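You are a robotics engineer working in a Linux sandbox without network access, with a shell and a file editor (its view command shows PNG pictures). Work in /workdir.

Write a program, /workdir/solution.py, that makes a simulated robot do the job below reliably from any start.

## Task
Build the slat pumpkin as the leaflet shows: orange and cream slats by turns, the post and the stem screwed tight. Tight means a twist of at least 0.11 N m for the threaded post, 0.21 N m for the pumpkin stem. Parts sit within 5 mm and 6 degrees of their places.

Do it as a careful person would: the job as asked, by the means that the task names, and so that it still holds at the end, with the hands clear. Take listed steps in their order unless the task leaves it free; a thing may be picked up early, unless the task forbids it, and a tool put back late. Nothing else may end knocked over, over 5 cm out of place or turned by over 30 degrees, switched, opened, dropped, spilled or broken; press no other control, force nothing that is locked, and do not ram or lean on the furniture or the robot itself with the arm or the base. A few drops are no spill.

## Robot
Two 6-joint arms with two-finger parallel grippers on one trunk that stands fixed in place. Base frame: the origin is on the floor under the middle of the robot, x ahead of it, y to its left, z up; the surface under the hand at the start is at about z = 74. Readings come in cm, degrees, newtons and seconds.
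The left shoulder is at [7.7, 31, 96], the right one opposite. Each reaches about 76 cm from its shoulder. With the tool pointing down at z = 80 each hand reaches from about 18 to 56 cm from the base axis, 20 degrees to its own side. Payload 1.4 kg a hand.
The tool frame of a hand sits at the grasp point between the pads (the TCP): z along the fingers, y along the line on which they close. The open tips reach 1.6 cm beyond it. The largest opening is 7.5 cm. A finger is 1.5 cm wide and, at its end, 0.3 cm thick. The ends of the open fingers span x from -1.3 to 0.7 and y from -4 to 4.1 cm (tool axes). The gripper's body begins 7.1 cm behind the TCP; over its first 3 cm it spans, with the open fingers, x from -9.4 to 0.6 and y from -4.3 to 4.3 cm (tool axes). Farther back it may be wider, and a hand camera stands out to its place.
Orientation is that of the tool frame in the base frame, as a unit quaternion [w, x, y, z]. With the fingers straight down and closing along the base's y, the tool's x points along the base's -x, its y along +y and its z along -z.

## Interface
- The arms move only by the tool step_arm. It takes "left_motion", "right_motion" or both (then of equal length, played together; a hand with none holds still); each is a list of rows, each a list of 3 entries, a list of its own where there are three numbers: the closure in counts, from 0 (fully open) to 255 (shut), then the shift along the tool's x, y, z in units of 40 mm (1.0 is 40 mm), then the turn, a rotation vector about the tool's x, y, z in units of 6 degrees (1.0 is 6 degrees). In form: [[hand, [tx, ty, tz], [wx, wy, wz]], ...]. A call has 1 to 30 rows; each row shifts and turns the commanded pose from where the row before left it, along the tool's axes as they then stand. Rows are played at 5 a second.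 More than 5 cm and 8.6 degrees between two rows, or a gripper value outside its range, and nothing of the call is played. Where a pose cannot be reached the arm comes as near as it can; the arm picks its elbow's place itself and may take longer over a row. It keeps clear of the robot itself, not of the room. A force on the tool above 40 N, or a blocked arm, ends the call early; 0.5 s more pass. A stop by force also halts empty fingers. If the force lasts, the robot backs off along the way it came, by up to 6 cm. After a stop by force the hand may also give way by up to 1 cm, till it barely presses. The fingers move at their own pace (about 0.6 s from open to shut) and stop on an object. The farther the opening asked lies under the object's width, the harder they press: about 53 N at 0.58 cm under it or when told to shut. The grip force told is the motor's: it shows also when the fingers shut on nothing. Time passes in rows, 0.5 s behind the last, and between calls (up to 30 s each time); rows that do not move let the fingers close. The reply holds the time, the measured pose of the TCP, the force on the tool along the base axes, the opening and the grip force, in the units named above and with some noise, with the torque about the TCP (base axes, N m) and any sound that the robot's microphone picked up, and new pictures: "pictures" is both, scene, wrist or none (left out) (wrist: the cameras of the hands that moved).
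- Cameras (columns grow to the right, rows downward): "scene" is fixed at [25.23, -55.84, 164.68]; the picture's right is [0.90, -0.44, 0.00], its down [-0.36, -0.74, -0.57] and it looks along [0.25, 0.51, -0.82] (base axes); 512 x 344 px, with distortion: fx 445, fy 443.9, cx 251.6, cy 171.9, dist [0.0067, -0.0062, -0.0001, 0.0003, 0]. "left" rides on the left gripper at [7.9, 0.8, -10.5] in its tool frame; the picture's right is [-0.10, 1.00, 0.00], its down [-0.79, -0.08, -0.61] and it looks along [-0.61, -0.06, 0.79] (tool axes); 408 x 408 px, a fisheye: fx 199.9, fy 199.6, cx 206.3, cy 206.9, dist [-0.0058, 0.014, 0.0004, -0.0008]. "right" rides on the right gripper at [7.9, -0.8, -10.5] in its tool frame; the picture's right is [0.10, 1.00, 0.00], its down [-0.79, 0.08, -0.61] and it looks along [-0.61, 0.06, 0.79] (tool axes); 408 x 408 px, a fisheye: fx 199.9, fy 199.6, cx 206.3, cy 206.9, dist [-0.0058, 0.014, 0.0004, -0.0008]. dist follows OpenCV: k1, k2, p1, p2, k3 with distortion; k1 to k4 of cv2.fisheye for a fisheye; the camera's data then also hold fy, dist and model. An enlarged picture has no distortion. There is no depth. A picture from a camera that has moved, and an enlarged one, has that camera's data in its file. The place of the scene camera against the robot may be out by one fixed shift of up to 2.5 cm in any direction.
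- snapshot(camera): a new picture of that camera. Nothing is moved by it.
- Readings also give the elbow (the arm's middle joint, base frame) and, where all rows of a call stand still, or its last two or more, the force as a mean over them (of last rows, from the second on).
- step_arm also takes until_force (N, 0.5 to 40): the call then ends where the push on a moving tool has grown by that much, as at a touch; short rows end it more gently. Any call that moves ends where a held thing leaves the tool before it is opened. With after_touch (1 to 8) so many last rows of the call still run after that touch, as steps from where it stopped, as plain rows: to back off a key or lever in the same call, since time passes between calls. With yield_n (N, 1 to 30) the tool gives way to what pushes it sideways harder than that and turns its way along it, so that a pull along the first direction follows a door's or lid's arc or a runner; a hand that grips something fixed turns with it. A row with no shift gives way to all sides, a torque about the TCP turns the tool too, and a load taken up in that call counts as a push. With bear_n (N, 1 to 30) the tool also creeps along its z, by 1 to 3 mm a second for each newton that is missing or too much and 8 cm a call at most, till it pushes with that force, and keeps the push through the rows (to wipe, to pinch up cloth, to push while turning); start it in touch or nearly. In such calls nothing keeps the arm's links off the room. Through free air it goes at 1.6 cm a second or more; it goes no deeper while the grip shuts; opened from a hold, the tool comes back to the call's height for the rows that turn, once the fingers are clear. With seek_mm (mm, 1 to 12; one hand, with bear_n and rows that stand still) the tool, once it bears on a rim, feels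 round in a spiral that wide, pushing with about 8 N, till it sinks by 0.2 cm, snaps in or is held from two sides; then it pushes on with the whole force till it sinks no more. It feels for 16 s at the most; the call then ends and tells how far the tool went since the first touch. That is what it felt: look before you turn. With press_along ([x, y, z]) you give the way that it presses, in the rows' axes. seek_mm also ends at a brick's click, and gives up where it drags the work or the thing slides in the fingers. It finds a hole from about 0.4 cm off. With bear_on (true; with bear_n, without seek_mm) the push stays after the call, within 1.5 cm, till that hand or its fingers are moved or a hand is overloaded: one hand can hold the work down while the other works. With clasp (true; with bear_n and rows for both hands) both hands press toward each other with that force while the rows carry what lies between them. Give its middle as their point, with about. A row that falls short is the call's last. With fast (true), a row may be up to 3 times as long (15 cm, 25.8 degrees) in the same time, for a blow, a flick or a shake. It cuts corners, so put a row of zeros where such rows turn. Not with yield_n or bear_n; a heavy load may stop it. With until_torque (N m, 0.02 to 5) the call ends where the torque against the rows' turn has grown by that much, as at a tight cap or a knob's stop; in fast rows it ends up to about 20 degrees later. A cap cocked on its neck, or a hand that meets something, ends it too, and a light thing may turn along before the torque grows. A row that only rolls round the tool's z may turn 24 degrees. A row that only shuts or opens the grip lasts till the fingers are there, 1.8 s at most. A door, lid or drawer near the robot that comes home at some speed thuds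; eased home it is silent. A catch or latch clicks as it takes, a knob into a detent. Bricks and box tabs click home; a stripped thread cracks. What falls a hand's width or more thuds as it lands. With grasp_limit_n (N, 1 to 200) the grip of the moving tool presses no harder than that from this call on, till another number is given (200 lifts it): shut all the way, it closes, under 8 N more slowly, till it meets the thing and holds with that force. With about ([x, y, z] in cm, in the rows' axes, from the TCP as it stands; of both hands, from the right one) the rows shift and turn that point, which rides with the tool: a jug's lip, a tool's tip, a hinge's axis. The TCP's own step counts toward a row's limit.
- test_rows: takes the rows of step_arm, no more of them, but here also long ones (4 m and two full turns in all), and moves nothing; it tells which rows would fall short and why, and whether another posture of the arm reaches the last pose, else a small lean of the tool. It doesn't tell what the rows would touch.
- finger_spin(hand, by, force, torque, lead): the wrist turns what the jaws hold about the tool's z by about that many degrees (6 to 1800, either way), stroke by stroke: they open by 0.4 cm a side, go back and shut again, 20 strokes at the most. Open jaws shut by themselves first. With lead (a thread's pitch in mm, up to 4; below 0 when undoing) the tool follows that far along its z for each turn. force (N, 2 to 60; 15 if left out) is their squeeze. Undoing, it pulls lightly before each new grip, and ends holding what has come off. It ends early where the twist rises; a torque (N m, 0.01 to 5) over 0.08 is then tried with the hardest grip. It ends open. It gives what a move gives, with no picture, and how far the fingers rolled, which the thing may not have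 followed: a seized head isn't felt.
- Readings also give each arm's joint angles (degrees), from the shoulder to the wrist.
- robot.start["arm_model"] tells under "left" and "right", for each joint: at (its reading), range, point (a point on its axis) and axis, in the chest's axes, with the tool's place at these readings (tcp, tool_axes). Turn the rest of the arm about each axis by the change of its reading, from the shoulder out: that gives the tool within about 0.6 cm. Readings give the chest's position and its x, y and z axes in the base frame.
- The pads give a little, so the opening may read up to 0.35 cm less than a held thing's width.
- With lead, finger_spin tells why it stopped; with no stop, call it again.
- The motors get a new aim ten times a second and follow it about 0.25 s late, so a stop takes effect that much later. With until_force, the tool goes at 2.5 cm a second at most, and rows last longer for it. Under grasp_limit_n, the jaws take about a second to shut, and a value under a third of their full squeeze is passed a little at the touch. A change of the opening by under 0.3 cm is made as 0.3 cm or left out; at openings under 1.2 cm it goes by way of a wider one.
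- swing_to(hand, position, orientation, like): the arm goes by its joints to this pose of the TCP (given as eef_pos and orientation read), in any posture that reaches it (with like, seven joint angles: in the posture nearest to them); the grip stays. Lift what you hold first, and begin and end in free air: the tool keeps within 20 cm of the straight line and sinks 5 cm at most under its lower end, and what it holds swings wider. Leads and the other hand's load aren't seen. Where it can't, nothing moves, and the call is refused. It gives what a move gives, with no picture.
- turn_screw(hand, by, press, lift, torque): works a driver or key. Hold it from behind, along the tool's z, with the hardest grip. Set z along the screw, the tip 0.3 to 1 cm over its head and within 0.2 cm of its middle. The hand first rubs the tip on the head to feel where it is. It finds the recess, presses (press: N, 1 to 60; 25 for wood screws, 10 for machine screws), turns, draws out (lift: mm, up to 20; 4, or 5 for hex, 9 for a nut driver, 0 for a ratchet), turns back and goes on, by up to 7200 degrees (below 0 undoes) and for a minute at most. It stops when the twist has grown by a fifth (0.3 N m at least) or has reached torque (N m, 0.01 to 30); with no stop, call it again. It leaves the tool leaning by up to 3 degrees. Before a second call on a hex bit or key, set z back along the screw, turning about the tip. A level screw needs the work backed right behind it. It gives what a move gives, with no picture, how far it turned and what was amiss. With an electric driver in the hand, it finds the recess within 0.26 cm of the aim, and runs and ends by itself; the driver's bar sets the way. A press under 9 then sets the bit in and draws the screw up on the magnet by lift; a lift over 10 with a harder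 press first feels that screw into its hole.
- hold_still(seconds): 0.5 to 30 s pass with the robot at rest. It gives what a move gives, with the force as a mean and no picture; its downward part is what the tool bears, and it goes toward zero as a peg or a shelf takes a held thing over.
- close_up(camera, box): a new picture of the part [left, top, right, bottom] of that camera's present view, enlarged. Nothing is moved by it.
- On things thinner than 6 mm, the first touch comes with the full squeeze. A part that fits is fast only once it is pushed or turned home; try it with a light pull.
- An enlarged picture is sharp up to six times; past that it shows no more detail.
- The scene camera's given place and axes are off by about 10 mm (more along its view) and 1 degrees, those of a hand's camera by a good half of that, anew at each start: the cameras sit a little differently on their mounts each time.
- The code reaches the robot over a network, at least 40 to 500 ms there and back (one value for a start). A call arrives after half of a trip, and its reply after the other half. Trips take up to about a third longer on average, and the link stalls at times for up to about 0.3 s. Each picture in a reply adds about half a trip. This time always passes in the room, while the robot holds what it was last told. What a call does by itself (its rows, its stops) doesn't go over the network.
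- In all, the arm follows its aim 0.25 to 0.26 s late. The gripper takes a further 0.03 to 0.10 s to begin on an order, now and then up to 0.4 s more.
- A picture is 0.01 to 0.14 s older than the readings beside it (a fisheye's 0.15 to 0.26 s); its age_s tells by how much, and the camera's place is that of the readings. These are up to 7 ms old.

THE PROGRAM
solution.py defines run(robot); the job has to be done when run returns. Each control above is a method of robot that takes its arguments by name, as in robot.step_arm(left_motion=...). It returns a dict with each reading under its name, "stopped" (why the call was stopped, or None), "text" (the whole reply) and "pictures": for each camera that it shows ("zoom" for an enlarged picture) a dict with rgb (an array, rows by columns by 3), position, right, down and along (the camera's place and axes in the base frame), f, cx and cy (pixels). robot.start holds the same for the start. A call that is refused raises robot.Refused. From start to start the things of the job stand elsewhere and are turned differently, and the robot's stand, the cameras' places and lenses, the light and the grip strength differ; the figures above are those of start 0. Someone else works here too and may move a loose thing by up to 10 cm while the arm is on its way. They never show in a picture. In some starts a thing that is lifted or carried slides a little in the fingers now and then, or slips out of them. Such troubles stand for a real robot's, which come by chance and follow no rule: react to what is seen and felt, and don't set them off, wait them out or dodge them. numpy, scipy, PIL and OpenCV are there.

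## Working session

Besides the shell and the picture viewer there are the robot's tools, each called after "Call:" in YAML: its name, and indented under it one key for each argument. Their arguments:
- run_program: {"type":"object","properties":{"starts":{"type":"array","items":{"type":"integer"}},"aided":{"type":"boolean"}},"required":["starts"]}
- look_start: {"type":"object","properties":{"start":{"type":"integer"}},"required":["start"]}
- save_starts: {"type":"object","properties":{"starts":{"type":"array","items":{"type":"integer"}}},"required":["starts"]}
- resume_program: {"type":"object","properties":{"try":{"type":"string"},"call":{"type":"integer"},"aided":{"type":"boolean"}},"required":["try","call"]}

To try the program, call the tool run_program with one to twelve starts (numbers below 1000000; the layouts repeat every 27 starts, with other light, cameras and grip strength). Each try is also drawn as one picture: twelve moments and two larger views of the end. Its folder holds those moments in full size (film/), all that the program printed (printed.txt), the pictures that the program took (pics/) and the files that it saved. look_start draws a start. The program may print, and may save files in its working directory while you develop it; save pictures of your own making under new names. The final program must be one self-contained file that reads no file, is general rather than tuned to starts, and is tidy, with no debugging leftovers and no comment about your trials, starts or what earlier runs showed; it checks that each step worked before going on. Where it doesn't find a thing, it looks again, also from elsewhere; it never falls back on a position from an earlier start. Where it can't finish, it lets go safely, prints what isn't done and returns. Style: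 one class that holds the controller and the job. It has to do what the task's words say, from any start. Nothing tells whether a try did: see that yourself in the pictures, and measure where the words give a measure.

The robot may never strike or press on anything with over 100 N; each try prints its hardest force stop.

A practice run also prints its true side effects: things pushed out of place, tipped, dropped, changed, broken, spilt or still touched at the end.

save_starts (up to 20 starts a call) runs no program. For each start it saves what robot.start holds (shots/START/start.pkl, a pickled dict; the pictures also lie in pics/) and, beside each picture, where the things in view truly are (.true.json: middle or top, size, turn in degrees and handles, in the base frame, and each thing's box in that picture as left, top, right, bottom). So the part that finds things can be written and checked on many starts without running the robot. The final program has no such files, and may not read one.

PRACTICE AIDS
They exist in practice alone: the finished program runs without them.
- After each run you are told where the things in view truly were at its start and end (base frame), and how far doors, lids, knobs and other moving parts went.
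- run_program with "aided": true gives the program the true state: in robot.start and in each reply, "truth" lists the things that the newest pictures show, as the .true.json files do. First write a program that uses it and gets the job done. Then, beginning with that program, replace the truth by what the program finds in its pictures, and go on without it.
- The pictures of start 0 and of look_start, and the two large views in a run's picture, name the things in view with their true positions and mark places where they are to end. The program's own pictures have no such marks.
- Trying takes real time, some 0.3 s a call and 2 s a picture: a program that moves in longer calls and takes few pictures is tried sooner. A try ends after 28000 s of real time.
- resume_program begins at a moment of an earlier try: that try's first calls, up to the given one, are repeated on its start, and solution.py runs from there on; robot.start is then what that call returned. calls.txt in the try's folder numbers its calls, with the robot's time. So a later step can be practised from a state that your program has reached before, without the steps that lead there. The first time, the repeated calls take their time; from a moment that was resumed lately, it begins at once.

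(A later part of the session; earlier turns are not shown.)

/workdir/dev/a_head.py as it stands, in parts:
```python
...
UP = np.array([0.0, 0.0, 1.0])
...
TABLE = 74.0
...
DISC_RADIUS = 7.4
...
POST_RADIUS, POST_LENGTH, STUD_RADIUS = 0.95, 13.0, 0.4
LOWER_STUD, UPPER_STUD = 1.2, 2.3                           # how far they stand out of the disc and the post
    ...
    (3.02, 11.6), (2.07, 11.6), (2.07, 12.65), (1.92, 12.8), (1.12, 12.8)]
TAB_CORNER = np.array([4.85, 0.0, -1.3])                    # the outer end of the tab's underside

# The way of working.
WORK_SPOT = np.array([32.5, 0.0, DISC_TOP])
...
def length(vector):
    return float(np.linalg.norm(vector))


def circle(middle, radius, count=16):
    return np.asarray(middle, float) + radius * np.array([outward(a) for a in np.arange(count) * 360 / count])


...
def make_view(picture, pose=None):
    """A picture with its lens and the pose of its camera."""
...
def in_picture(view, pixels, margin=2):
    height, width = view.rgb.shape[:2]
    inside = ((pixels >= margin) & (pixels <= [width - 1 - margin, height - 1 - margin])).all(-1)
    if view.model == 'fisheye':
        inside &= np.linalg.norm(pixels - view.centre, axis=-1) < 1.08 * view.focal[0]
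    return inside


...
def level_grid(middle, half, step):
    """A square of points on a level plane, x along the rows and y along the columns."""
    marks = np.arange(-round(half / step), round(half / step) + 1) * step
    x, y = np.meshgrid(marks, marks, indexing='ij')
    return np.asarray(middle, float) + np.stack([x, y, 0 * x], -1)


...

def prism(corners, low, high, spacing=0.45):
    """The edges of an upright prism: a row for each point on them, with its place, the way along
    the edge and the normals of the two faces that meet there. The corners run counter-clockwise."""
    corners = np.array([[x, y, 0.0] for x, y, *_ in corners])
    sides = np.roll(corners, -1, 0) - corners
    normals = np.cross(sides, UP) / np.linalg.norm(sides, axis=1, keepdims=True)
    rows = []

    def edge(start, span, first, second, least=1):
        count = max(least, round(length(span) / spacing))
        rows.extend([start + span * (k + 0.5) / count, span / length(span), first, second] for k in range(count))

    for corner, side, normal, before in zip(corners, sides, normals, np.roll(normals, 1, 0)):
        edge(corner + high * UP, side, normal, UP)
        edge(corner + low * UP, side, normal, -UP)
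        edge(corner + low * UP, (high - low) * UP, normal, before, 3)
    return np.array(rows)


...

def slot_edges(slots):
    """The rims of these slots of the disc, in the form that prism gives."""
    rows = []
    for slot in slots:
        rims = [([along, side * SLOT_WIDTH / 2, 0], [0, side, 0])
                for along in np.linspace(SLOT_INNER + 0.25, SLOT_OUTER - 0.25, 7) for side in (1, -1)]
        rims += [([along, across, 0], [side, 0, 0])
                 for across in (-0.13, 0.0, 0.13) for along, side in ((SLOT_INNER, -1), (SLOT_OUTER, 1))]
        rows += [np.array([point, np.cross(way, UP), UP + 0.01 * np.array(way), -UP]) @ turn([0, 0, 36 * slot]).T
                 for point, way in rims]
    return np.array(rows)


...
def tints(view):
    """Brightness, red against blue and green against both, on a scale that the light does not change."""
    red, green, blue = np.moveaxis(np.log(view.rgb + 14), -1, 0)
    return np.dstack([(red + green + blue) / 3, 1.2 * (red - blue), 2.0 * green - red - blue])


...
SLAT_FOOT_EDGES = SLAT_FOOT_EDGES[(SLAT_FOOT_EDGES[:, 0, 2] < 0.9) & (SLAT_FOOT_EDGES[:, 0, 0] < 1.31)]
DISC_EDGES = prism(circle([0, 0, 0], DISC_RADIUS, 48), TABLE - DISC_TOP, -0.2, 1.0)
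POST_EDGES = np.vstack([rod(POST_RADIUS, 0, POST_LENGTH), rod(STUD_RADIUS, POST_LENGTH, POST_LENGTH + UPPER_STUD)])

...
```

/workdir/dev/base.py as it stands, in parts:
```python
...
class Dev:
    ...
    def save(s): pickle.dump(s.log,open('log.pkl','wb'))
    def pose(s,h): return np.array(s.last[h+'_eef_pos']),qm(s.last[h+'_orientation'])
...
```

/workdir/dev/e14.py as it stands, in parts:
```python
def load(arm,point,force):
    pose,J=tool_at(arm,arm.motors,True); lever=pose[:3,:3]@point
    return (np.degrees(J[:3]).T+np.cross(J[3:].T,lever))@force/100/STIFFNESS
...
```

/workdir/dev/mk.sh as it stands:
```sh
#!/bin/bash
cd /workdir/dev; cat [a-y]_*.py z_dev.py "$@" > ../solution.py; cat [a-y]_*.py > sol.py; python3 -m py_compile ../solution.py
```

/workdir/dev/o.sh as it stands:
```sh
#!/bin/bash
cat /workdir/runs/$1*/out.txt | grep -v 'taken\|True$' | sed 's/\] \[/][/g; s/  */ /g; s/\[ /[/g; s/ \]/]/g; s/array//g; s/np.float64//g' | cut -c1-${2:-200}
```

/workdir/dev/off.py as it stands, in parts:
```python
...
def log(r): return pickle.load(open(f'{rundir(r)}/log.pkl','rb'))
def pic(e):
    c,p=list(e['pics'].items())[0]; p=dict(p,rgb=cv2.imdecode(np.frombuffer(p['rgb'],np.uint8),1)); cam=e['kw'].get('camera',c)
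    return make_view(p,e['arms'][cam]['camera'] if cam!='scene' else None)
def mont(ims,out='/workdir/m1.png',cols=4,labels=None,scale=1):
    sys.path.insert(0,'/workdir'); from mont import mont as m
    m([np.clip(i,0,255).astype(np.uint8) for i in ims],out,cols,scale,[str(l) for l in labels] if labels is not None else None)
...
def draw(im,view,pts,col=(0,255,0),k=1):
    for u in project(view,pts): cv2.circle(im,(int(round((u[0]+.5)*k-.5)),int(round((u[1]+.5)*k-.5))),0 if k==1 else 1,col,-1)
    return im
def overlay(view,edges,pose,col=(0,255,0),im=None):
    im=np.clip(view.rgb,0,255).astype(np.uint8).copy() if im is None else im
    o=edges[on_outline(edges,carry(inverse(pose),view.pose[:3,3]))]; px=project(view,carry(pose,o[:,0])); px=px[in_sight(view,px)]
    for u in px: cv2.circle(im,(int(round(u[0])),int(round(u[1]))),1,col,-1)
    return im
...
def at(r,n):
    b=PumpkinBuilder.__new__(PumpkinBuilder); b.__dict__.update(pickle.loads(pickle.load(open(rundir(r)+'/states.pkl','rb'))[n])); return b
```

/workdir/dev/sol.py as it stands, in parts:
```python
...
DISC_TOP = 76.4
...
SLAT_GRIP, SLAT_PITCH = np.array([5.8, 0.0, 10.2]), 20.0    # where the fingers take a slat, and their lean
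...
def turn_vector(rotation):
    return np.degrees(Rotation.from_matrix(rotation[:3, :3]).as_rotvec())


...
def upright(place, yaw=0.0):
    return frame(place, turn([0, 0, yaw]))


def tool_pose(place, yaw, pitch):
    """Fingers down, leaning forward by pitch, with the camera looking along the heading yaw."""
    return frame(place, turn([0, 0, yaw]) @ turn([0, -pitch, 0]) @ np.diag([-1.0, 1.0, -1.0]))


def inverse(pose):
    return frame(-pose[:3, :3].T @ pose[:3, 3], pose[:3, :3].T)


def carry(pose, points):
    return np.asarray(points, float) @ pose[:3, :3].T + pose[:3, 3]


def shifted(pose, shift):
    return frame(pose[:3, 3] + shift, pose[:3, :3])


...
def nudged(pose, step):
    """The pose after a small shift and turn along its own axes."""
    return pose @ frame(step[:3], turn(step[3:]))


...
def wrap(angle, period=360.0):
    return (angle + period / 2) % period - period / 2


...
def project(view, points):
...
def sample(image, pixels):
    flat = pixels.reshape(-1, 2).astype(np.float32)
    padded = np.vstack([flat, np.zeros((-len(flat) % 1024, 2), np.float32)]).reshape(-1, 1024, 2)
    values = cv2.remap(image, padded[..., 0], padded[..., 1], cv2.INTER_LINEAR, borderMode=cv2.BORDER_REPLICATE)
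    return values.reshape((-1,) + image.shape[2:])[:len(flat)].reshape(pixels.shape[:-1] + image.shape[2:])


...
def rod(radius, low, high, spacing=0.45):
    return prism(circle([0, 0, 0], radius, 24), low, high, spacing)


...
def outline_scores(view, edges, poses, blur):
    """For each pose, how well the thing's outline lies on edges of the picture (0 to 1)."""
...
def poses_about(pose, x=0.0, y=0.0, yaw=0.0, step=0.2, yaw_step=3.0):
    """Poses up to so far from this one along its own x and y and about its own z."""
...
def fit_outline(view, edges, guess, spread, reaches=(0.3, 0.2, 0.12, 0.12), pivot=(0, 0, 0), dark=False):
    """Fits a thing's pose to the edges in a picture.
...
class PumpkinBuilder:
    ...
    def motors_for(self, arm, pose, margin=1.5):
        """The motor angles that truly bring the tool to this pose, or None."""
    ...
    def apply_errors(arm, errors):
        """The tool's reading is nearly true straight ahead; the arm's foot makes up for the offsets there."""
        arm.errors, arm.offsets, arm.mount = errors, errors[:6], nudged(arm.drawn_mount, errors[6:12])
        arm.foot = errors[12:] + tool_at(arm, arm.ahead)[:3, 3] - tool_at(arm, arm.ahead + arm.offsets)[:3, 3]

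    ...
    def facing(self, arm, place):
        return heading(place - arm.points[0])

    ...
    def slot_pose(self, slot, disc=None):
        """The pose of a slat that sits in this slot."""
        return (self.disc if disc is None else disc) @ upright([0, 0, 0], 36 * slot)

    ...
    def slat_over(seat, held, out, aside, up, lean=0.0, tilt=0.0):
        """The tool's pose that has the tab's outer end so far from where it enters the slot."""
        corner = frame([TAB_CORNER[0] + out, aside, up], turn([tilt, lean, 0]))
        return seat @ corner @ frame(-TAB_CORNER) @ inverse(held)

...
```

View /workdir/m1.png

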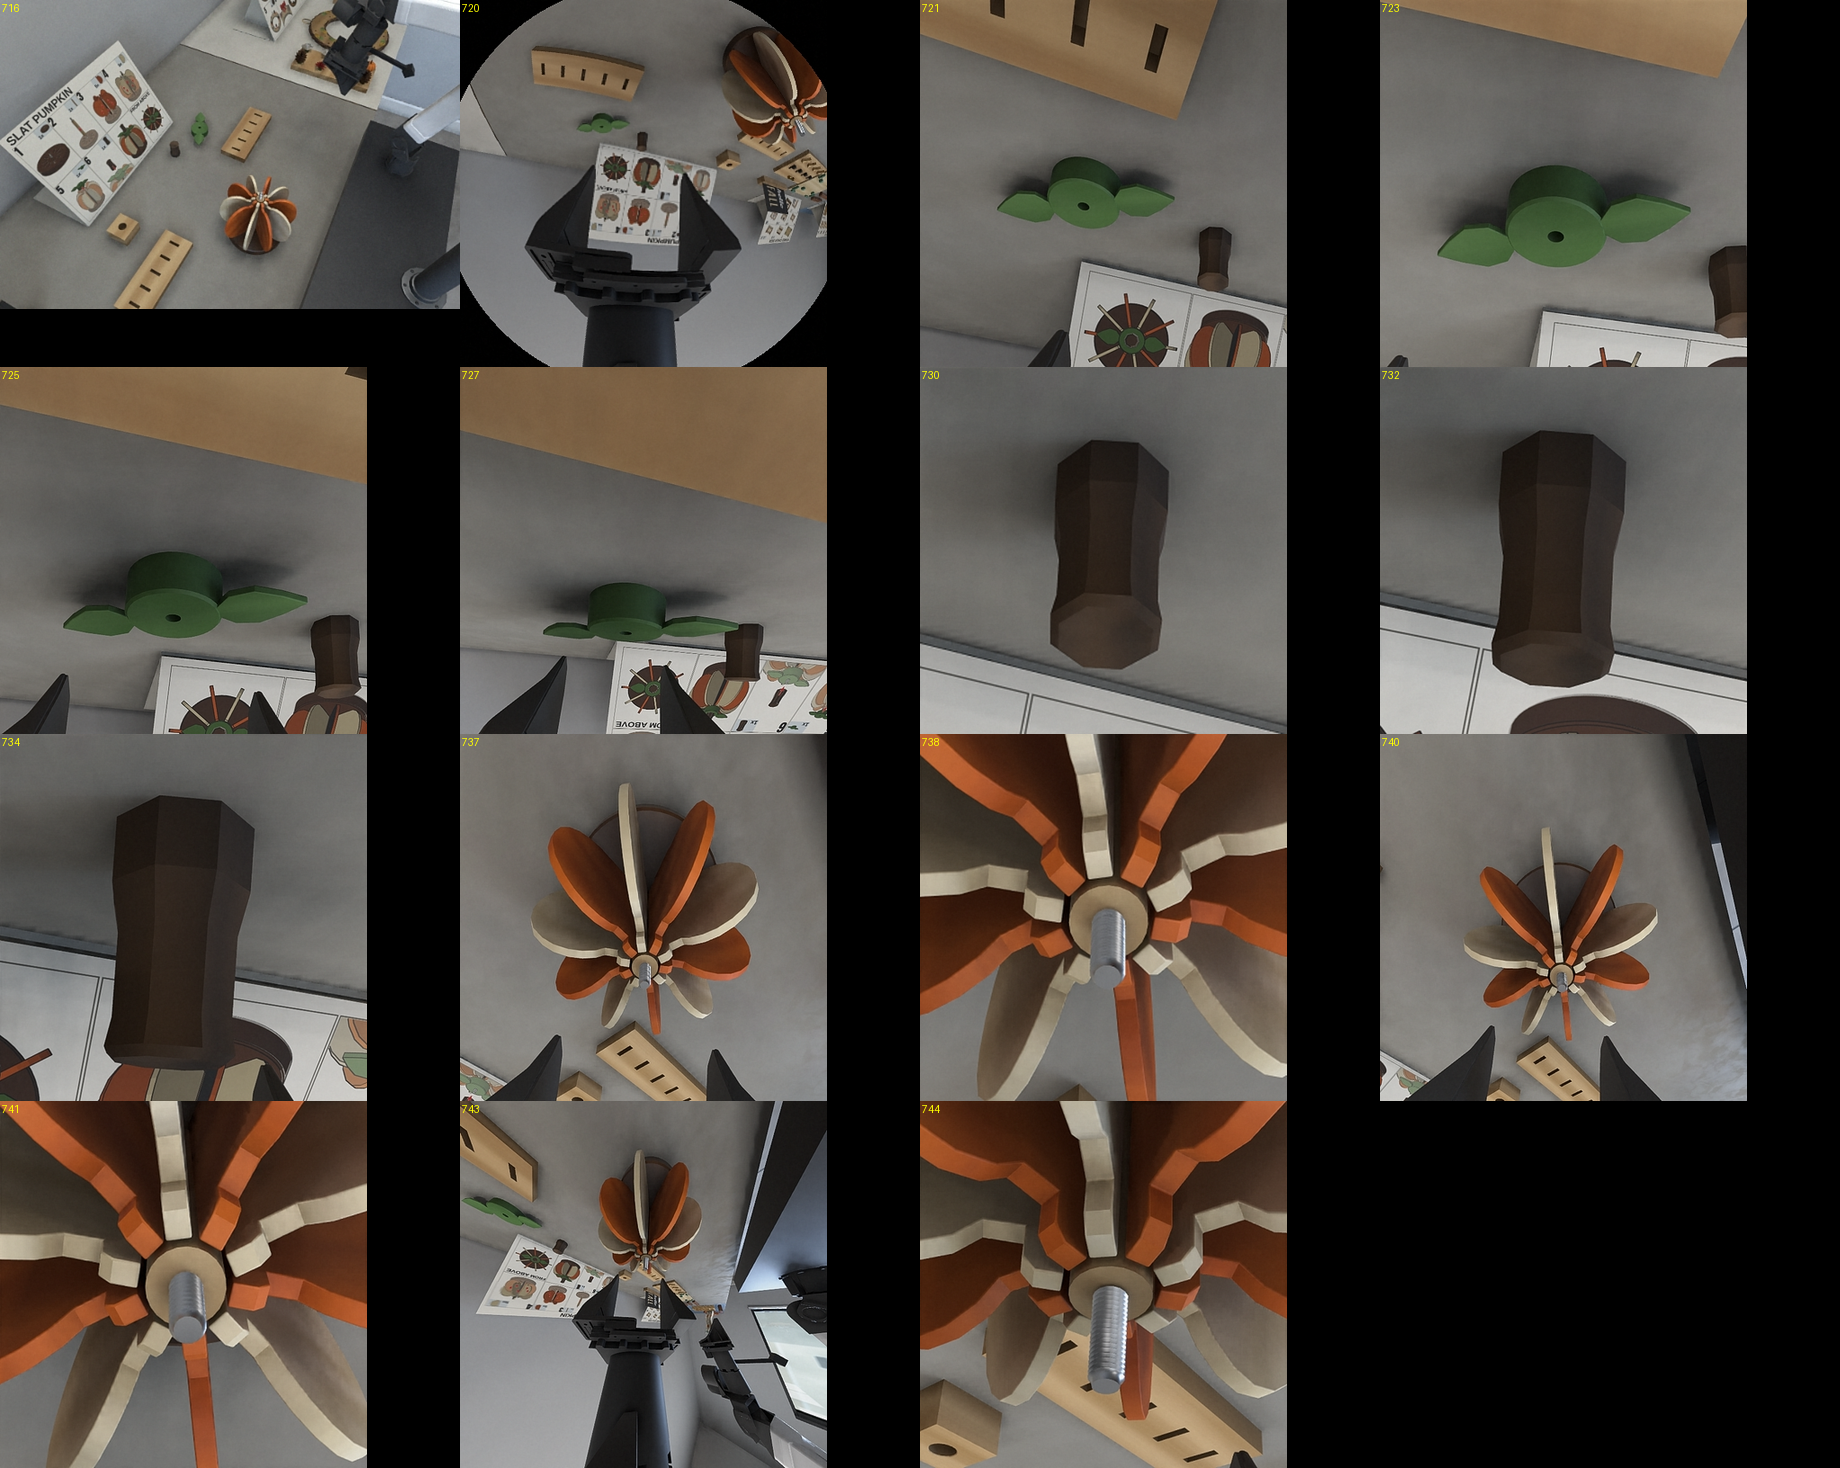

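```bash
cd /workdir/dev; cat > t23.py <<'E'
from off import *
L={e['n']:e for e in log('023')}
cap=upright([63,-24.6,74],-63)
hub=rod(2.7,0,2.2,0.2)
ims=[]
for n in (721,723,725):
    v=pic(L[n]); ps=poses_about(cap,1.5,1.5,0,0.1); g=ps[outline_scores(v,hub,ps,0.1).argmax()]
    p,s,dd=fit_outline(v,hub,g,[1,1,1,1,1,.01]); print(n,p[:3,3],turn_vector(p),s,dd)
    x,y=np.meshgrid(np.arange(-8,8,0.02),np.arange(-3.5,3.5,0.02))
    im=sample(v.rgb,project(v,carry(p,np.stack([x,-y,0*x+2.2],-1))))*1.6
    im=np.clip(im,0,255).astype(np.uint8).copy()
    for k in range(0,17): cv2.line(im,(k*50,0),(k*50,350),(255,255,0) if k==8 else (90,90,255),1)
    for k in range(0,7): cv2.line(im,(0,25+k*50),(800,25+k*50),(255,255,0) if k==3 else (90,90,255),1)
    ims.append(im)
Image.fromarray(np.vstack(ims)).save('../m1.png')
st=upright([65.1,-13.3,74],-94); ims=[]
for n in (730,732,734):
    v=pic(L[n]); ims.append(np.clip(v.rgb*2.0,0,255).astype(np.uint8))
mont(ims,'/workdir/m2.png',3,None,1.4)
E
python3 t23.py
```

```text
721 [ 63.35 -25.15  73.67] [ -0.87   0.25 -63.  ] 0.8135593220338984 [0.07 0.13 0.12 0.63 0.64 0.01]
723 [ 63.3  -25.11  73.72] [ -0.79   0.15 -63.  ] 0.847457627118644 [0.03 0.08 0.07 0.56 0.56 0.01]
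725 [ 63.31 -25.08  73.79] [ -0.62  -0.45 -63.  ] 0.8559322033898306 [0.03 0.08 0.05 0.47 0.45 0.01]
```

View /workdir/m1.png

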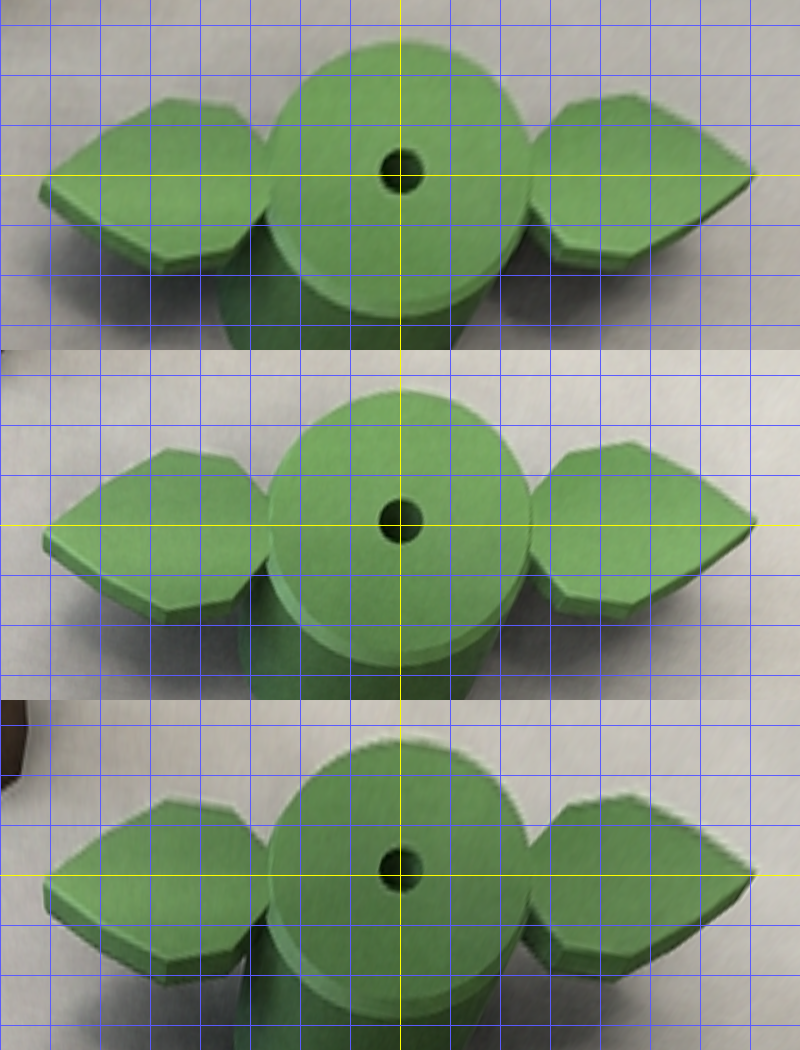

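View /workdir/m2.png

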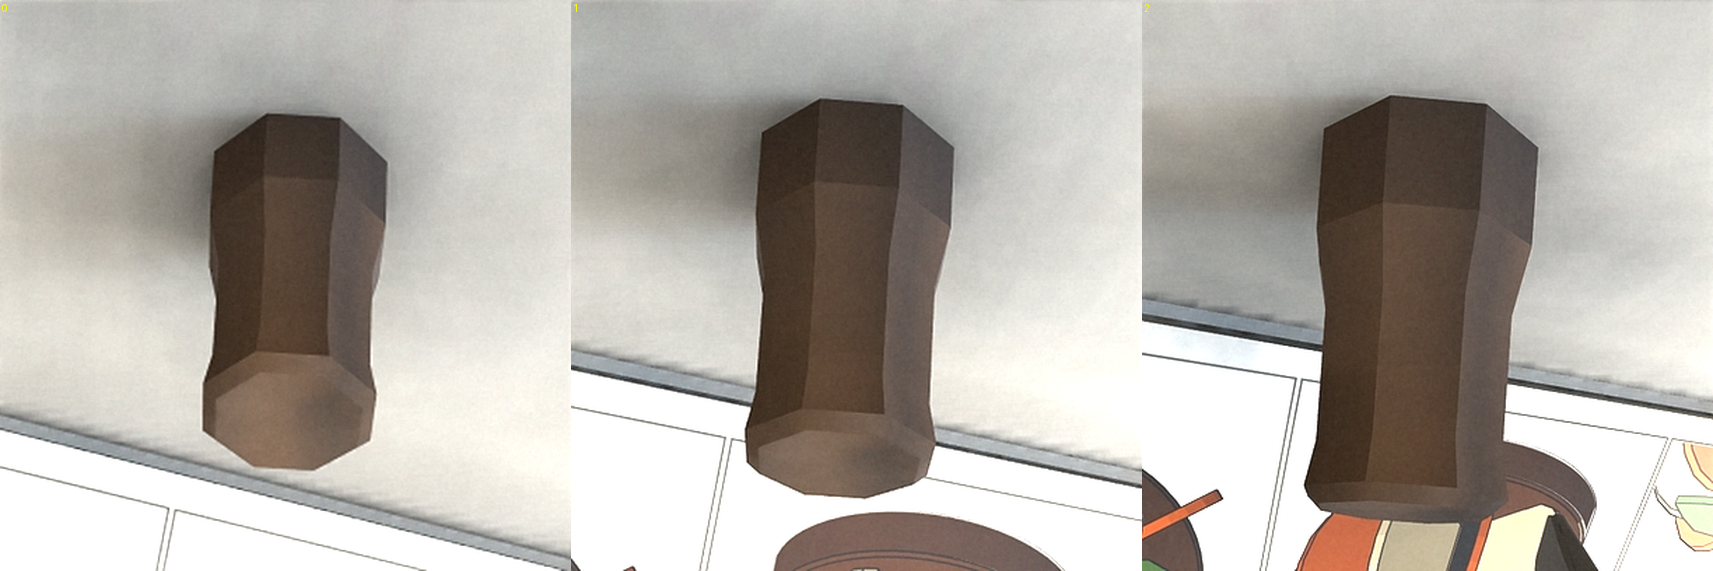

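```bash
cd /workdir/dev; python3 - <<'E'
import re
s=open('a_head.py').read()
a=s.index('def prism('); b=s.index('def slot_edges(')
s=s[:a]+'''def solid(rings, spacing=0.45):
    """The edges of a solid, given as level rings of corners that run counter-clockwise, from the bottom up.

    There is a row for each point on the edges, with its place, the way along the edge and the
    normals of the two faces that meet there.
    """
    rings = np.array(rings, float)
    sides, rises = np.roll(rings, -1, 1) - rings, rings[1:] - rings[:-1]
    walls = np.cross(sides[:-1], rises)
    walls /= np.linalg.norm(walls, axis=2, keepdims=True)
    faces = np.concatenate([0 * rings[:1] - UP, walls, 0 * rings[:1] + UP])
    rows = []

    def edge(start, span, first, second):
        count = max(1, round(length(span) / spacing))
        rows.extend([start + span * (k + 0.5) / count, span / length(span), first, second] for k in range(count))

    for level, corner in np.ndindex(rings.shape[:2]):
        edge(rings[level, corner], sides[level, corner], faces[level, corner], faces[level + 1, corner])
        if level < len(walls):
            edge(rings[level, corner], rises[level, corner], walls[level, corner], walls[level, corner - 1])
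    return np.array(rows)


def prism(corners, low, high, spacing=0.45):
    return solid([[(x, y, z) for x, y in corners] for z in (low, high)], spacing)


def rod(profile, sides=24, spacing=0.45):
    """The edges of a turned part, from its radius at each height."""
    return solid([circle([0, 0, z], radius, sides) for radius, z in profile], spacing)


def moved_edges(pose, edges):
    edges = edges @ pose[:3, :3].T
    edges[:, 0] += pose[:3, 3]
    return edges


'''+s[b:]
open('a_head_new.txt','w').write(s)
E
cat > t24.py <<'E'
from off import *
exec(open('a_head_new.txt').read().split('SLAT_EDGES =')[0])
L={e['n']:e for e in log('023')}
V=[pic(L[n]) for n in (730,732,734)]
def fit(prof):
    E=rod(prof,8,0.15); out=[]
    for v in V:
        ps=poses_about(upright([65.3,-13.8,73.75],-94),1,1,22,0.1,4); g=ps[outline_scores(v,E,ps,0.06).argmax()]
        p,s,dd=fit_outline(v,E,g,[1,1,.3,1,1,10],(0.15,0.1,0.05)); out.append((p,s))
    return E,out
prof=[(1.5,0),(1.5,1.4),(1.24,2.5),(1.17,4.1),(1.25,4.62),(1.05,4.8)]
E,out=fit(prof); ims=[]
for v,(p,s) in zip(V,out):
    print(p[:3,3],turn_vector(p),s); v.rgb=v.rgb*2; im=overlay(v,E,p)
    for r,z in prof: draw(im,v,carry(p,circle([0,0,z],r,8)),(255,0,0),1.0001)
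    ims.append(im)
mont(ims,cols=3,scale=1.4)
E
python3 t24.py
```

```text
[ 64.94 -13.38  74.12] [ -0.02   1.9  -92.97] 0.5302013422818792
[ 65.12 -13.59  74.01] [  0.57   1.67 -92.66] 0.5170068027210885
[ 65.18 -13.48  73.91] [  1.3    1.63 -93.91] 0.5714285714285714
```

View /workdir/m1.png

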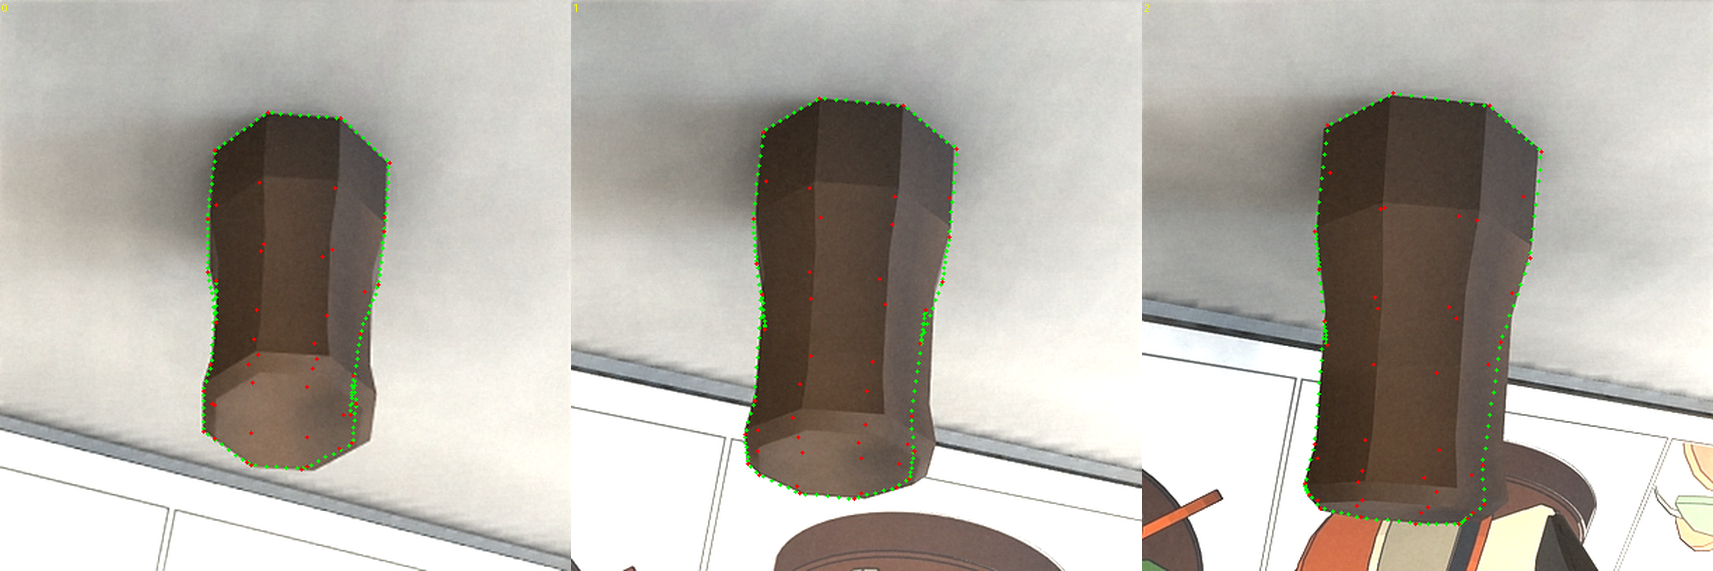

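```bash
cd /workdir/dev; cat >> t24.py <<'E'
from scipy.optimize import minimize
prof=[(1.5,0),(1.5,1.45),(1.3,2.6),(1.3,4.1),(1.42,4.6),(1.22,4.8)]
for it in range(4):
    E,out=fit(prof)
    def cost(x):
        E=rod([(1.5,0),(1.5,x[0]),(x[1],x[2]),(x[3],x[4]),(x[5],x[6]),(x[7],4.8)],8,0.15)
        return -sum(outline_scores(v,E,[p],0.03)[0] for v,(p,s) in zip(V,out))
    x=minimize(cost,np.array(prof).ravel()[3:-1],method='Powell',options=dict(maxfev=150,direc=np.eye(8)*0.02)).x if it<0 else None
    break
print([s for p,s in out]); ims=[]
for v,(p,s) in zip(V,out):
    print(p[:3,3],turn_vector(p),s); im=overlay(v,E,p)
    for r,z in prof: draw(im,v,carry(p,circle([0,0,z],r,8)),(255,0,0),1.0001)
    ims.append(im)
mont(ims,cols=3,scale=1.2)
E
python3 t24.py
cat > t25.py <<'E'
from off import *
import json
b=at('021_start3',715)
for a in (b.left,b.right): b.apply_errors(a,np.zeros(15))
for s in range(27):
    T={}
    for f in glob.glob(f'../shots/{s}/**/*.true.json',recursive=True):
        j=json.load(open(f))
        for t in (j if isinstance(j,list) else j.get('things',[])): T[t['name']]=t
    c=np.array(T['leaf cap']['centre']); c[2]=76.3; cy=T['leaf cap']['yaw']; res=[]
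    for arm in (b.left,b.right):
        f=b.facing(arm,c)
        for yaw in f+np.arange(-80,81,5):
            off=wrap(yaw-cy,180)
            if abs(off)>38: continue
            for pitch in range(0,62,2):
                g=nudged(tool_pose(c,yaw,pitch),[0,0,-0.3,0,0,0])
                if b.motors_for(arm,shifted(g,[0,0,1.5]),3) is not None: res.append((pitch,abs(round(off)),arm.name[0],round(yaw-f))); break
    p=np.array(T['pumpkin stem']['centre']); p[2]=77.6; r2=[]
    for arm in (b.left,b.right):
        for pitch in range(0,62,2):
            if b.motors_for(arm,shifted(tool_pose(p,b.facing(arm,p),pitch),[0,0,1.5]),3) is not None: r2.append((pitch,arm.name[0])); break
    print(s,c[:2],cy,sorted(res)[:1],sorted([r for r in res if r[1]<15])[:1],'stem',sorted(r2)[:1])
E
python3 t25.py
```

```text
[ 64.94 -13.38  74.12] [ -0.02   1.9  -92.97] 0.5302013422818792
[ 65.12 -13.59  74.01] [  0.57   1.67 -92.66] 0.5170068027210885
[ 65.18 -13.48  73.91] [  1.3    1.63 -93.91] 0.5714285714285714
[0.8366013071895425, 0.8026315789473685, 0.8099173553719008]
[ 65.11 -13.35  73.96] [  0.09  -0.74 -94.04] 0.8366013071895425
[ 65.28 -13.58  73.89] [  0.34  -0.75 -94.06] 0.8026315789473685
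[ 65.22 -13.51  73.89] [  0.12  -0.65 -94.41] 0.8099173553719008
0 [ 54.  -35.3] -166.0 [(0, 0, 'r', 20)] [(0, 0, 'r', 20)] stem [(38, 'l')]
1 [ 63.7 -14.1] -9.0 [(26, 14, 'r', -10)] [(26, 14, 'r', -10)] stem [(50, 'l')]
2 [ 64.  -19.6] 155.0 [(24, 20, 'r', -15)] [(26, 5, 'r', -30)] stem [(34, 'l')]
3 [ 63.  -24.6] -63.0 [(22, 33, 'r', -35)] [(28, 13, 'r', -55)] stem [(30, 'r')]
4 [ 64.6 -24.9] 135.0 [(24, 35, 'r', -15)] [(28, 10, 'r', -40)] stem [(38, 'l')]
5 [ 64.  -18.7] 155.0 [(24, 31, 'r', -5)] [(26, 11, 'r', -25)] stem [(36, 'l')]
6 [ 72.  -34.8] 134.0 [(42, 32, 'r', -10)] [(48, 12, 'r', -30)] stem [(38, 'r')]
7 [ 48.9 -39.4] 0.0 [(0, 2, 'r', 10)] [(0, 2, 'r', 10)] stem [(8, 'l')]
8 [ 66.8 -24.7] 96.0 [(46, 34, 'r', -55)] [] stem [(24, 'r')]
9 [56.9 -4.8] 92.0 [(20, 36, 'r', 30)] [(26, 11, 'r', 55)] stem [(4, 'l')]
10 [ 64.4 -15.5] -34.0 [(28, 28, 'r', -20)] [(32, 8, 'r', -40)] stem [(14, 'l')]
11 [ 63.1 -25.8] -96.0 [(24, 35, 'r', 45)] [(46, 10, 'r', 70)] stem [(36, 'l')]
12 [63.2 -3.1] 117.0 [(42, 23, 'l', -10)] [(44, 13, 'l', -20)] stem [(26, 'l')]
13 [67.6 -6.2] -89.0 [(50, 35, 'r', 35)] [] stem [(38, 'l')]
14 [ 64.9 -25.2] -125.0 [(26, 25, 'r', 25)] [(30, 5, 'r', 45)] stem [(32, 'l')]
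15 [ 63.6 -28.1] 55.0 [(22, 28, 'r', 25)] [(24, 13, 'r', 40)] stem [(20, 'l')]
16 [65.4 -4. ] -110.0 [(40, 26, 'r', 20)] [(46, 11, 'r', 35)] stem [(12, 'l')]
17 [ 63.3 -22.3] 100.0 [(28, 38, 'r', -50)] [] stem [(8, 'l')]
18 [ 63.8 -17.7] -46.0 [(26, 33, 'r', -25)] [(30, 13, 'r', -45)] stem [(34, 'l')]
19 [63.9 -8.2] -10.0 [(32, 11, 'r', -20)] [(32, 11, 'r', -20)] stem [(46, 'l')]
20 [ 69.  -24.7] 14.0 [(34, 4, 'r', 5)] [(34, 4, 'r', 5)] stem [(30, 'l')]
21 [ 65.7 -19.3] 86.0 [(34, 36, 'r', 40)] [] stem [(14, 'l')]
22 [ 64.  -21.1] -164.0 [(24, 2, 'r', 5)] [(24, 2, 'r', 5)] stem [(14, 'l')]
23 [ 62.5 -19.3] 118.0 [(24, 33, 'r', -40)] [(32, 13, 'r', -60)] stem [(22, 'l')]
24 [ 60.4 -12.3] -85.0 [(24, 32, 'r', 45)] [(36, 12, 'r', 65)] stem [(22, 'l')]
25 [ 63.4 -26.9] 152.0 [(22, 1, 'r', -30)] [(22, 1, 'r', -30)] stem [(40, 'l')]
26 [65.9 -1.7] 93.0 [(48, 38, 'r', 30)] [] stem [(26, 'l')]
```

View /workdir/m1.png

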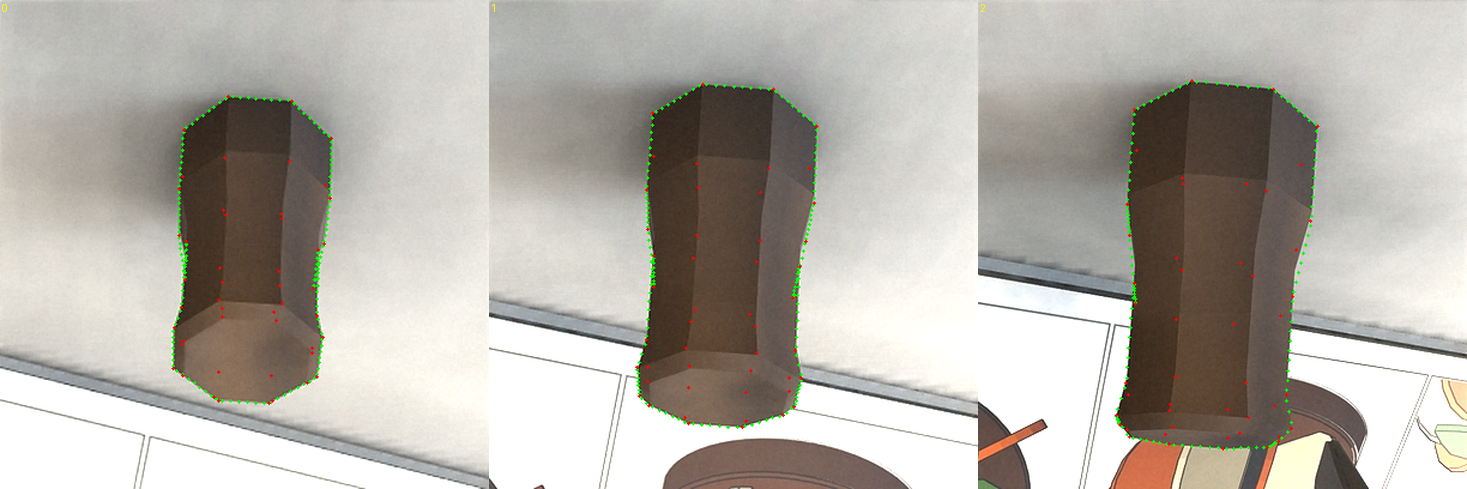

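```bash
cd /workdir/dev; cat > t26.py <<'E'
from off import *
b=at('021_start3',715)
for a in (b.left,b.right): b.apply_errors(a,np.zeros(15))
print(b.left.limits)
for x in (32.5,31):
  disc=upright([x,0,DISC_TOP],18)
  for slot in (1,0,9,8,7,6,5):
    seat=b.slot_pose(slot,disc); row=[]
    for pitch,lean in ((20,12),(20,9),(25,12),(25,9)):
        held=inverse(tool_pose(SLAT_GRIP,0,pitch))
        ms=[b.motors_for(b.left,b.slat_over(seat,held,o,0,u,l,t),0) for o,u,l,t in ((3.2,1.5,lean,0),(0,0,lean,7),(0,0,lean,-7))]
        row.append([None if m is None else int(m[2]) for m in ms])
    print(x,wrap(18+36*slot),row,ms[1])
c=np.array([32.5,0,0]); f=b.facing(b.left,c)
for z in (90.5,94,97,100):
    print(z,[(p,[y for y in range(-120,121,10) if b.motors_for(b.left,tool_pose(c+[0,0,z],f+y,p),3) is not None][::1][0::100]+[y for y in range(-120,121,10) if b.motors_for(b.left,tool_pose(c+[0,0,z],f+y,p),3) is not None][-1:], (lambda m:None if m is None else int(m[2]))(b.motors_for(b.left,tool_pose(c+[0,0,z],f,p)))) for p in (0,8,15,30,40,50)])
E
python3 t26.py; ./o.sh 021 | grep -E 'INSERT|SET|PICKED' 
```

```text
[[-148.  -88.    2.  -88.    2. -118.]
 [ 173.  118.  175.   88.  178.  118.]]
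32.5 54.0 [[88, 75, 104], [88, 75, 104], [88, 75, 104], [88, 74, 103]] [ 37.98  39.28  74.76  73.65 105.89  91.46]
32.5 18.0 [[58, 52, 84], [64, 57, 88], [65, 58, 89], [69, 63, 92]] [ 42.05  45.98  63.14  68.46 107.35  58.15]
32.5 -18.0 [[None, 36, 61], [37, 49, 69], [40, 51, 71], [52, 60, 78]] [ 47.72  47.58  60.61  60.61 103.76  26.88]
32.5 -54.0 [[None, 46, 40], [None, 57, 53], [26, 59, 55], [46, 68, 65]] [53.58 43.14 68.74 51.55 96.52 -2.87]
32.5 -90.0 [[30, 68, 39], [45, 75, 50], [47, 76, 52], [57, 82, 60]] [ 58.24  34.89  82.61  44.92  87.24 -32.88]
32.5 -126.0 [[68, 91, 59], [71, 93, 62], [72, 94, 63], [75, 96, 65]] [ 60.07  25.7   96.51  44.62  78.05 -66.13]
32.5 -162.0 [[95, 109, 82], [94, 107, 80], [94, 107, 81], [93, 105, 79]] [  57.31   18.82  105.87   52.71   72.66 -105.87]
31 54.0 [[92, 80, 107], [92, 79, 107], [92, 80, 107], [92, 79, 106]] [ 39.25  36.6   79.22  72.23 105.72  92.78]
31 18.0 [[65, 58, 89], [69, 63, 92], [70, 64, 93], [74, 68, 96]] [ 43.32  43.09  68.15  66.75 107.4   59.48]
31 -18.0 [[31, 45, 67], [46, 55, 74], [48, 57, 76], [58, 65, 82]] [ 49.07  44.85  65.38  58.89 104.02  28.25]
31 -54.0 [[None, 52, 49], [35, 62, 59], [38, 64, 61], [52, 72, 70]] [55.08 40.95 72.47 50.18 96.93 -1.43]
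31 -90.0 [[39, 72, 46], [51, 78, 56], [53, 79, 57], [61, 85, 65]] [ 59.94  33.15  85.41  43.79  87.74 -31.26]
31 -126.0 [[71, 93, 63], [74, 96, 66], [75, 96, 67], [78, 98, 69]] [ 62.02  24.1   98.88  43.46  78.5  -64.2 ]
31 -162.0 [[97, 110, 84], [96, 109, 83], [96, 109, 83], [95, 108, 82]] [  59.46   17.05  108.25   51.4    72.76 -103.62]
90.5 [(0, [-120, 120], 66), (8, [-110, 110], 79), (15, [-110, 110], 89), (30, [-100, 100], 109), (40, [-90, 90], 121), (50, [-90, 90], 133)]
94 [(0, [-120, 120], 58), (8, [-110, 110], 72), (15, [-110, 110], 83), (30, [-90, 90], 103), (40, [-90, 90], 116), (50, [-80, 80], 127)]
97 [(0, [-120, 120], None), (8, [-110, 110], 64), (15, [-90, 90], 76), (30, [-80, 80], 98), (40, [-80, 80], 110), (50, [-80, 80], 122)]
100 [(0, [], None), (8, [-50, 50], 55), (15, [-70, 70], 68), (30, [-80, 80], 91), (40, [-70, 70], 104), (50, [-70, 70], 117)]
[314 572] PICKED 7 left [45.26 20.78 76.03] 0.5
[345 626] PICKED 5 left [45.17 29.1 76.02] 0.5
[363 661] INSERT 1 False
[383 693] INSERT -1 False
[401 721] INSERT 1 False
[421 753] INSERT -1 False
[454 810] PICKED 9 right [45.3 -35.28 76.11] 0.5
[487 864] PICKED 3 right [45.34 -26.91 76.05] 0.5
[521 926] PICKED 8 right [45.36 -39.47 76.03] 0.5
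[541 960] INSERT -1 False
[575 1015] PICKED 2 right [45.39 -31.03 75.94] 0.5
[608 1072] PICKED 4 right [45.35 -22.8 75.96] 0.5
[642 1137] PICKED 0 left [45.38 16.76 76.03] 0.5
[662 1169] INSERT 1 False
[692 1218] PICKED 6 left [45.04 24.95 75.96] 0.5
```

```bash
cd /workdir/dev; cp a_head_new.txt a_head.py; python3 - <<'E'
s=open('a_head.py').read()
s=s.replace("DISC_EDGES = prism(circle([0, 0, 0], DISC_RADIUS, 48), TABLE - DISC_TOP, -0.2, 1.0)","DISC_EDGES = rod([(DISC_RADIUS, TABLE - DISC_TOP), (DISC_RADIUS, -0.2)], 48, 1.0)")
s=s.replace("POST_EDGES = np.vstack([rod(POST_RADIUS, 0, POST_LENGTH), rod(STUD_RADIUS, POST_LENGTH, POST_LENGTH + UPPER_STUD)])",
"""POST_EDGES = np.vstack([rod([(POST_RADIUS, 0), (POST_RADIUS, POST_LENGTH)]),
                        rod([(STUD_RADIUS, POST_LENGTH), (STUD_RADIUS, POST_LENGTH + UPPER_STUD)])])
STEM_EDGES = rod(STEM_PROFILE, 8, 0.3)
CAP_EDGES = np.vstack([rod([(CAP_RADIUS, 0), (CAP_RADIUS, CAP_HEIGHT - 0.1), (CAP_RADIUS - 0.1, CAP_HEIGHT)], 40)] + [
    prism(np.array(LEAF_CORNERS) * side, CAP_HEIGHT - 0.35, CAP_HEIGHT) for side in (1, -1)])""")
s=s.replace("# The way of working.","""CAP_RADIUS, CAP_HEIGHT, CAP_HOLLOW, CAP_HOLE = 2.7, 2.2, 1.4, 0.45
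LEAF_CORNERS = [(2.6, -0.6), (3.35, -1.45), (4.65, -1.6), (6.1, -0.8), (7.1, 0.0),
                (6.1, 0.8), (4.65, 1.6), (3.35, 1.45), (2.6, 0.6)]
STEM_PROFILE = [(1.5, 0.0), (1.5, 1.45), (1.3, 2.6), (1.3, 4.1), (1.42, 4.6), (1.22, 4.8)]

# The way of working.""").replace("underside\n\nCAP","underside\nCAP")
open('a_head.py','w').write(s)
E
./mk.sh e18.py; cat > t27.py <<'E'
from off import *
import json
R={}
for s in range(30):
    st=pickle.load(open(f'../shots/{s}/start.pkl','rb'))
    for cam in ('left','right','scene'):
        v=make_view(st['pictures'][cam]); j=json.load(open(glob.glob(f'../shots/{s}/**/*{cam}*.true.json',recursive=True)[0]))
        t=tints(v); g=level_grid([50,0,74],25,1).reshape(-1,3); px=project(v,g); table=np.median(sample(t,px[in_picture(v,px)]),0)
        for th in (j if isinstance(j,list) else j.get('things',[])):
            if th['name'] in('leaf cap','pumpkin stem','slotted disc','threaded post'):
                l,tp,r,b=th['box']; f=0.38; patch=t[int(tp+f*(b-tp)):int(b-f*(b-tp))+1,int(l+f*(r-l)):int(r-f*(r-l))+1].reshape(-1,3)
                R.setdefault((th['name'],cam=='scene'),[]).append(np.median(patch,0)-table)
for k,v in sorted(R.items()): print(k,len(v),*np.percentile(v,[10,50,90],axis=0))
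L={e['n']:e for e in log('023')}
for n in (721,723,730,734):
    v=pic(L[n]); t=tints(v); tb=np.median(t.reshape(-1,3),0)
    print(n,tb,'stem',sample(t,project(v,np.array([[65.2,-13.5,z] for z in (75,76.5,78,78.8)])))-tb, 'cap',sample(t,project(v,circle([63.3,-25.1,76],1.6,3)))-tb)
E
python3 t27.py
```

```text
numpy/_core/fromnumeric.py:3860: RuntimeWarning: Mean of empty slice.
  return _methods._mean(a, axis=axis, dtype=dtype,
numpy/_core/_methods.py:136: RuntimeWarning: invalid value encountered in divide
  ret = um.true_divide(
Traceback (most recent call last):
  File "/workdir/dev/t27.py", line 11, in <module>
    l,tp,r,b=th['box']; f=0.38; patch=t[int(tp+f*(b-tp)):int(b-f*(b-tp))+1,int(l+f*(r-l)):int(r-f*(r-l))+1].reshape(-1,3)
             ~~^^^^^^^
KeyError: 'box'
```

```bash
cd /workdir/dev; sed -i "s/'threaded post'):/'threaded post') and 'box' in th:/; s/np.percentile(v/np.nanpercentile(v/" t27.py; python3 t27.py 2>&1 | grep -v -i 'warn\|ret\b\|return'
```

```text
('leaf cap', False) 42 [-0.39  0.08  0.33] [-0.32  0.12  0.65] [-0.16  0.15  0.69]
('leaf cap', True) 30 [-0.39  0.09  0.63] [-0.33  0.12  0.66] [-0.21  0.13  0.7 ]
('pumpkin stem', False) 30 [-0.99  0.27 -0.06] [-0.88  0.31 -0.02] [-0.47  0.44  0.01]
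('pumpkin stem', True) 30 [-1.06  0.28 -0.06] [-0.91  0.32 -0.03] [-0.63  0.43 -0.01]
('slotted disc', False) 60 [-0.56  0.37 -0.08] [-0.48  0.43 -0.07] [-0.3   0.49 -0.06]
('slotted disc', True) 30 [-0.58  0.28 -0.09] [-0.47  0.41 -0.08] [-0.31  0.46 -0.06]
('threaded post', False) 31 [-0.16  0.26  0.03] [-0.05  0.33  0.05] [0.11 0.43 0.07]
('threaded post', True) 30 [-0.26  0.51  0.08] [-0.19  0.54  0.1 ] [-0.02  0.6   0.12]
721 [4.75 0.08 0.02] stem [[-0.87  0.25 -0.01]
 [-0.97  0.32 -0.02]
 [-0.49  0.32 -0.05]
 [-0.48  0.29 -0.03]] cap [[-0.24  0.14  0.7 ]
 [-0.31  0.12  0.72]
 [-0.34  0.12  0.71]]
723 [4.8  0.07 0.02] stem [[-0.77  0.33 -0.08]
 [-0.79  0.37 -0.07]
 [-0.35  0.35 -0.05]
 [-0.39  0.29 -0.07]] cap [[-0.28  0.12  0.68]
 [-0.34  0.11  0.7 ]
 [-0.43  0.12  0.7 ]]
730 [4.73 0.05 0.02] stem [[-0.82  0.36 -0.06]
 [-0.89  0.45 -0.05]
 [-0.49  0.33 -0.02]
 [-0.49  0.38 -0.03]] cap [[ 0.02 -0.    0.03]
 [ 0.11  0.02  0.01]
 [ 0.11  0.02  0.01]]
734 [4.66 0.04 0.01] stem [[-0.71  0.35 -0.01]
 [-0.75  0.39 -0.02]
 [-0.78  0.47 -0.03]
 [-0.39  0.23  0.02]] cap [[ 0.08 -0.    0.02]
 [ 0.14 -0.    0.02]
 [ 0.14 -0.    0.02]]
```

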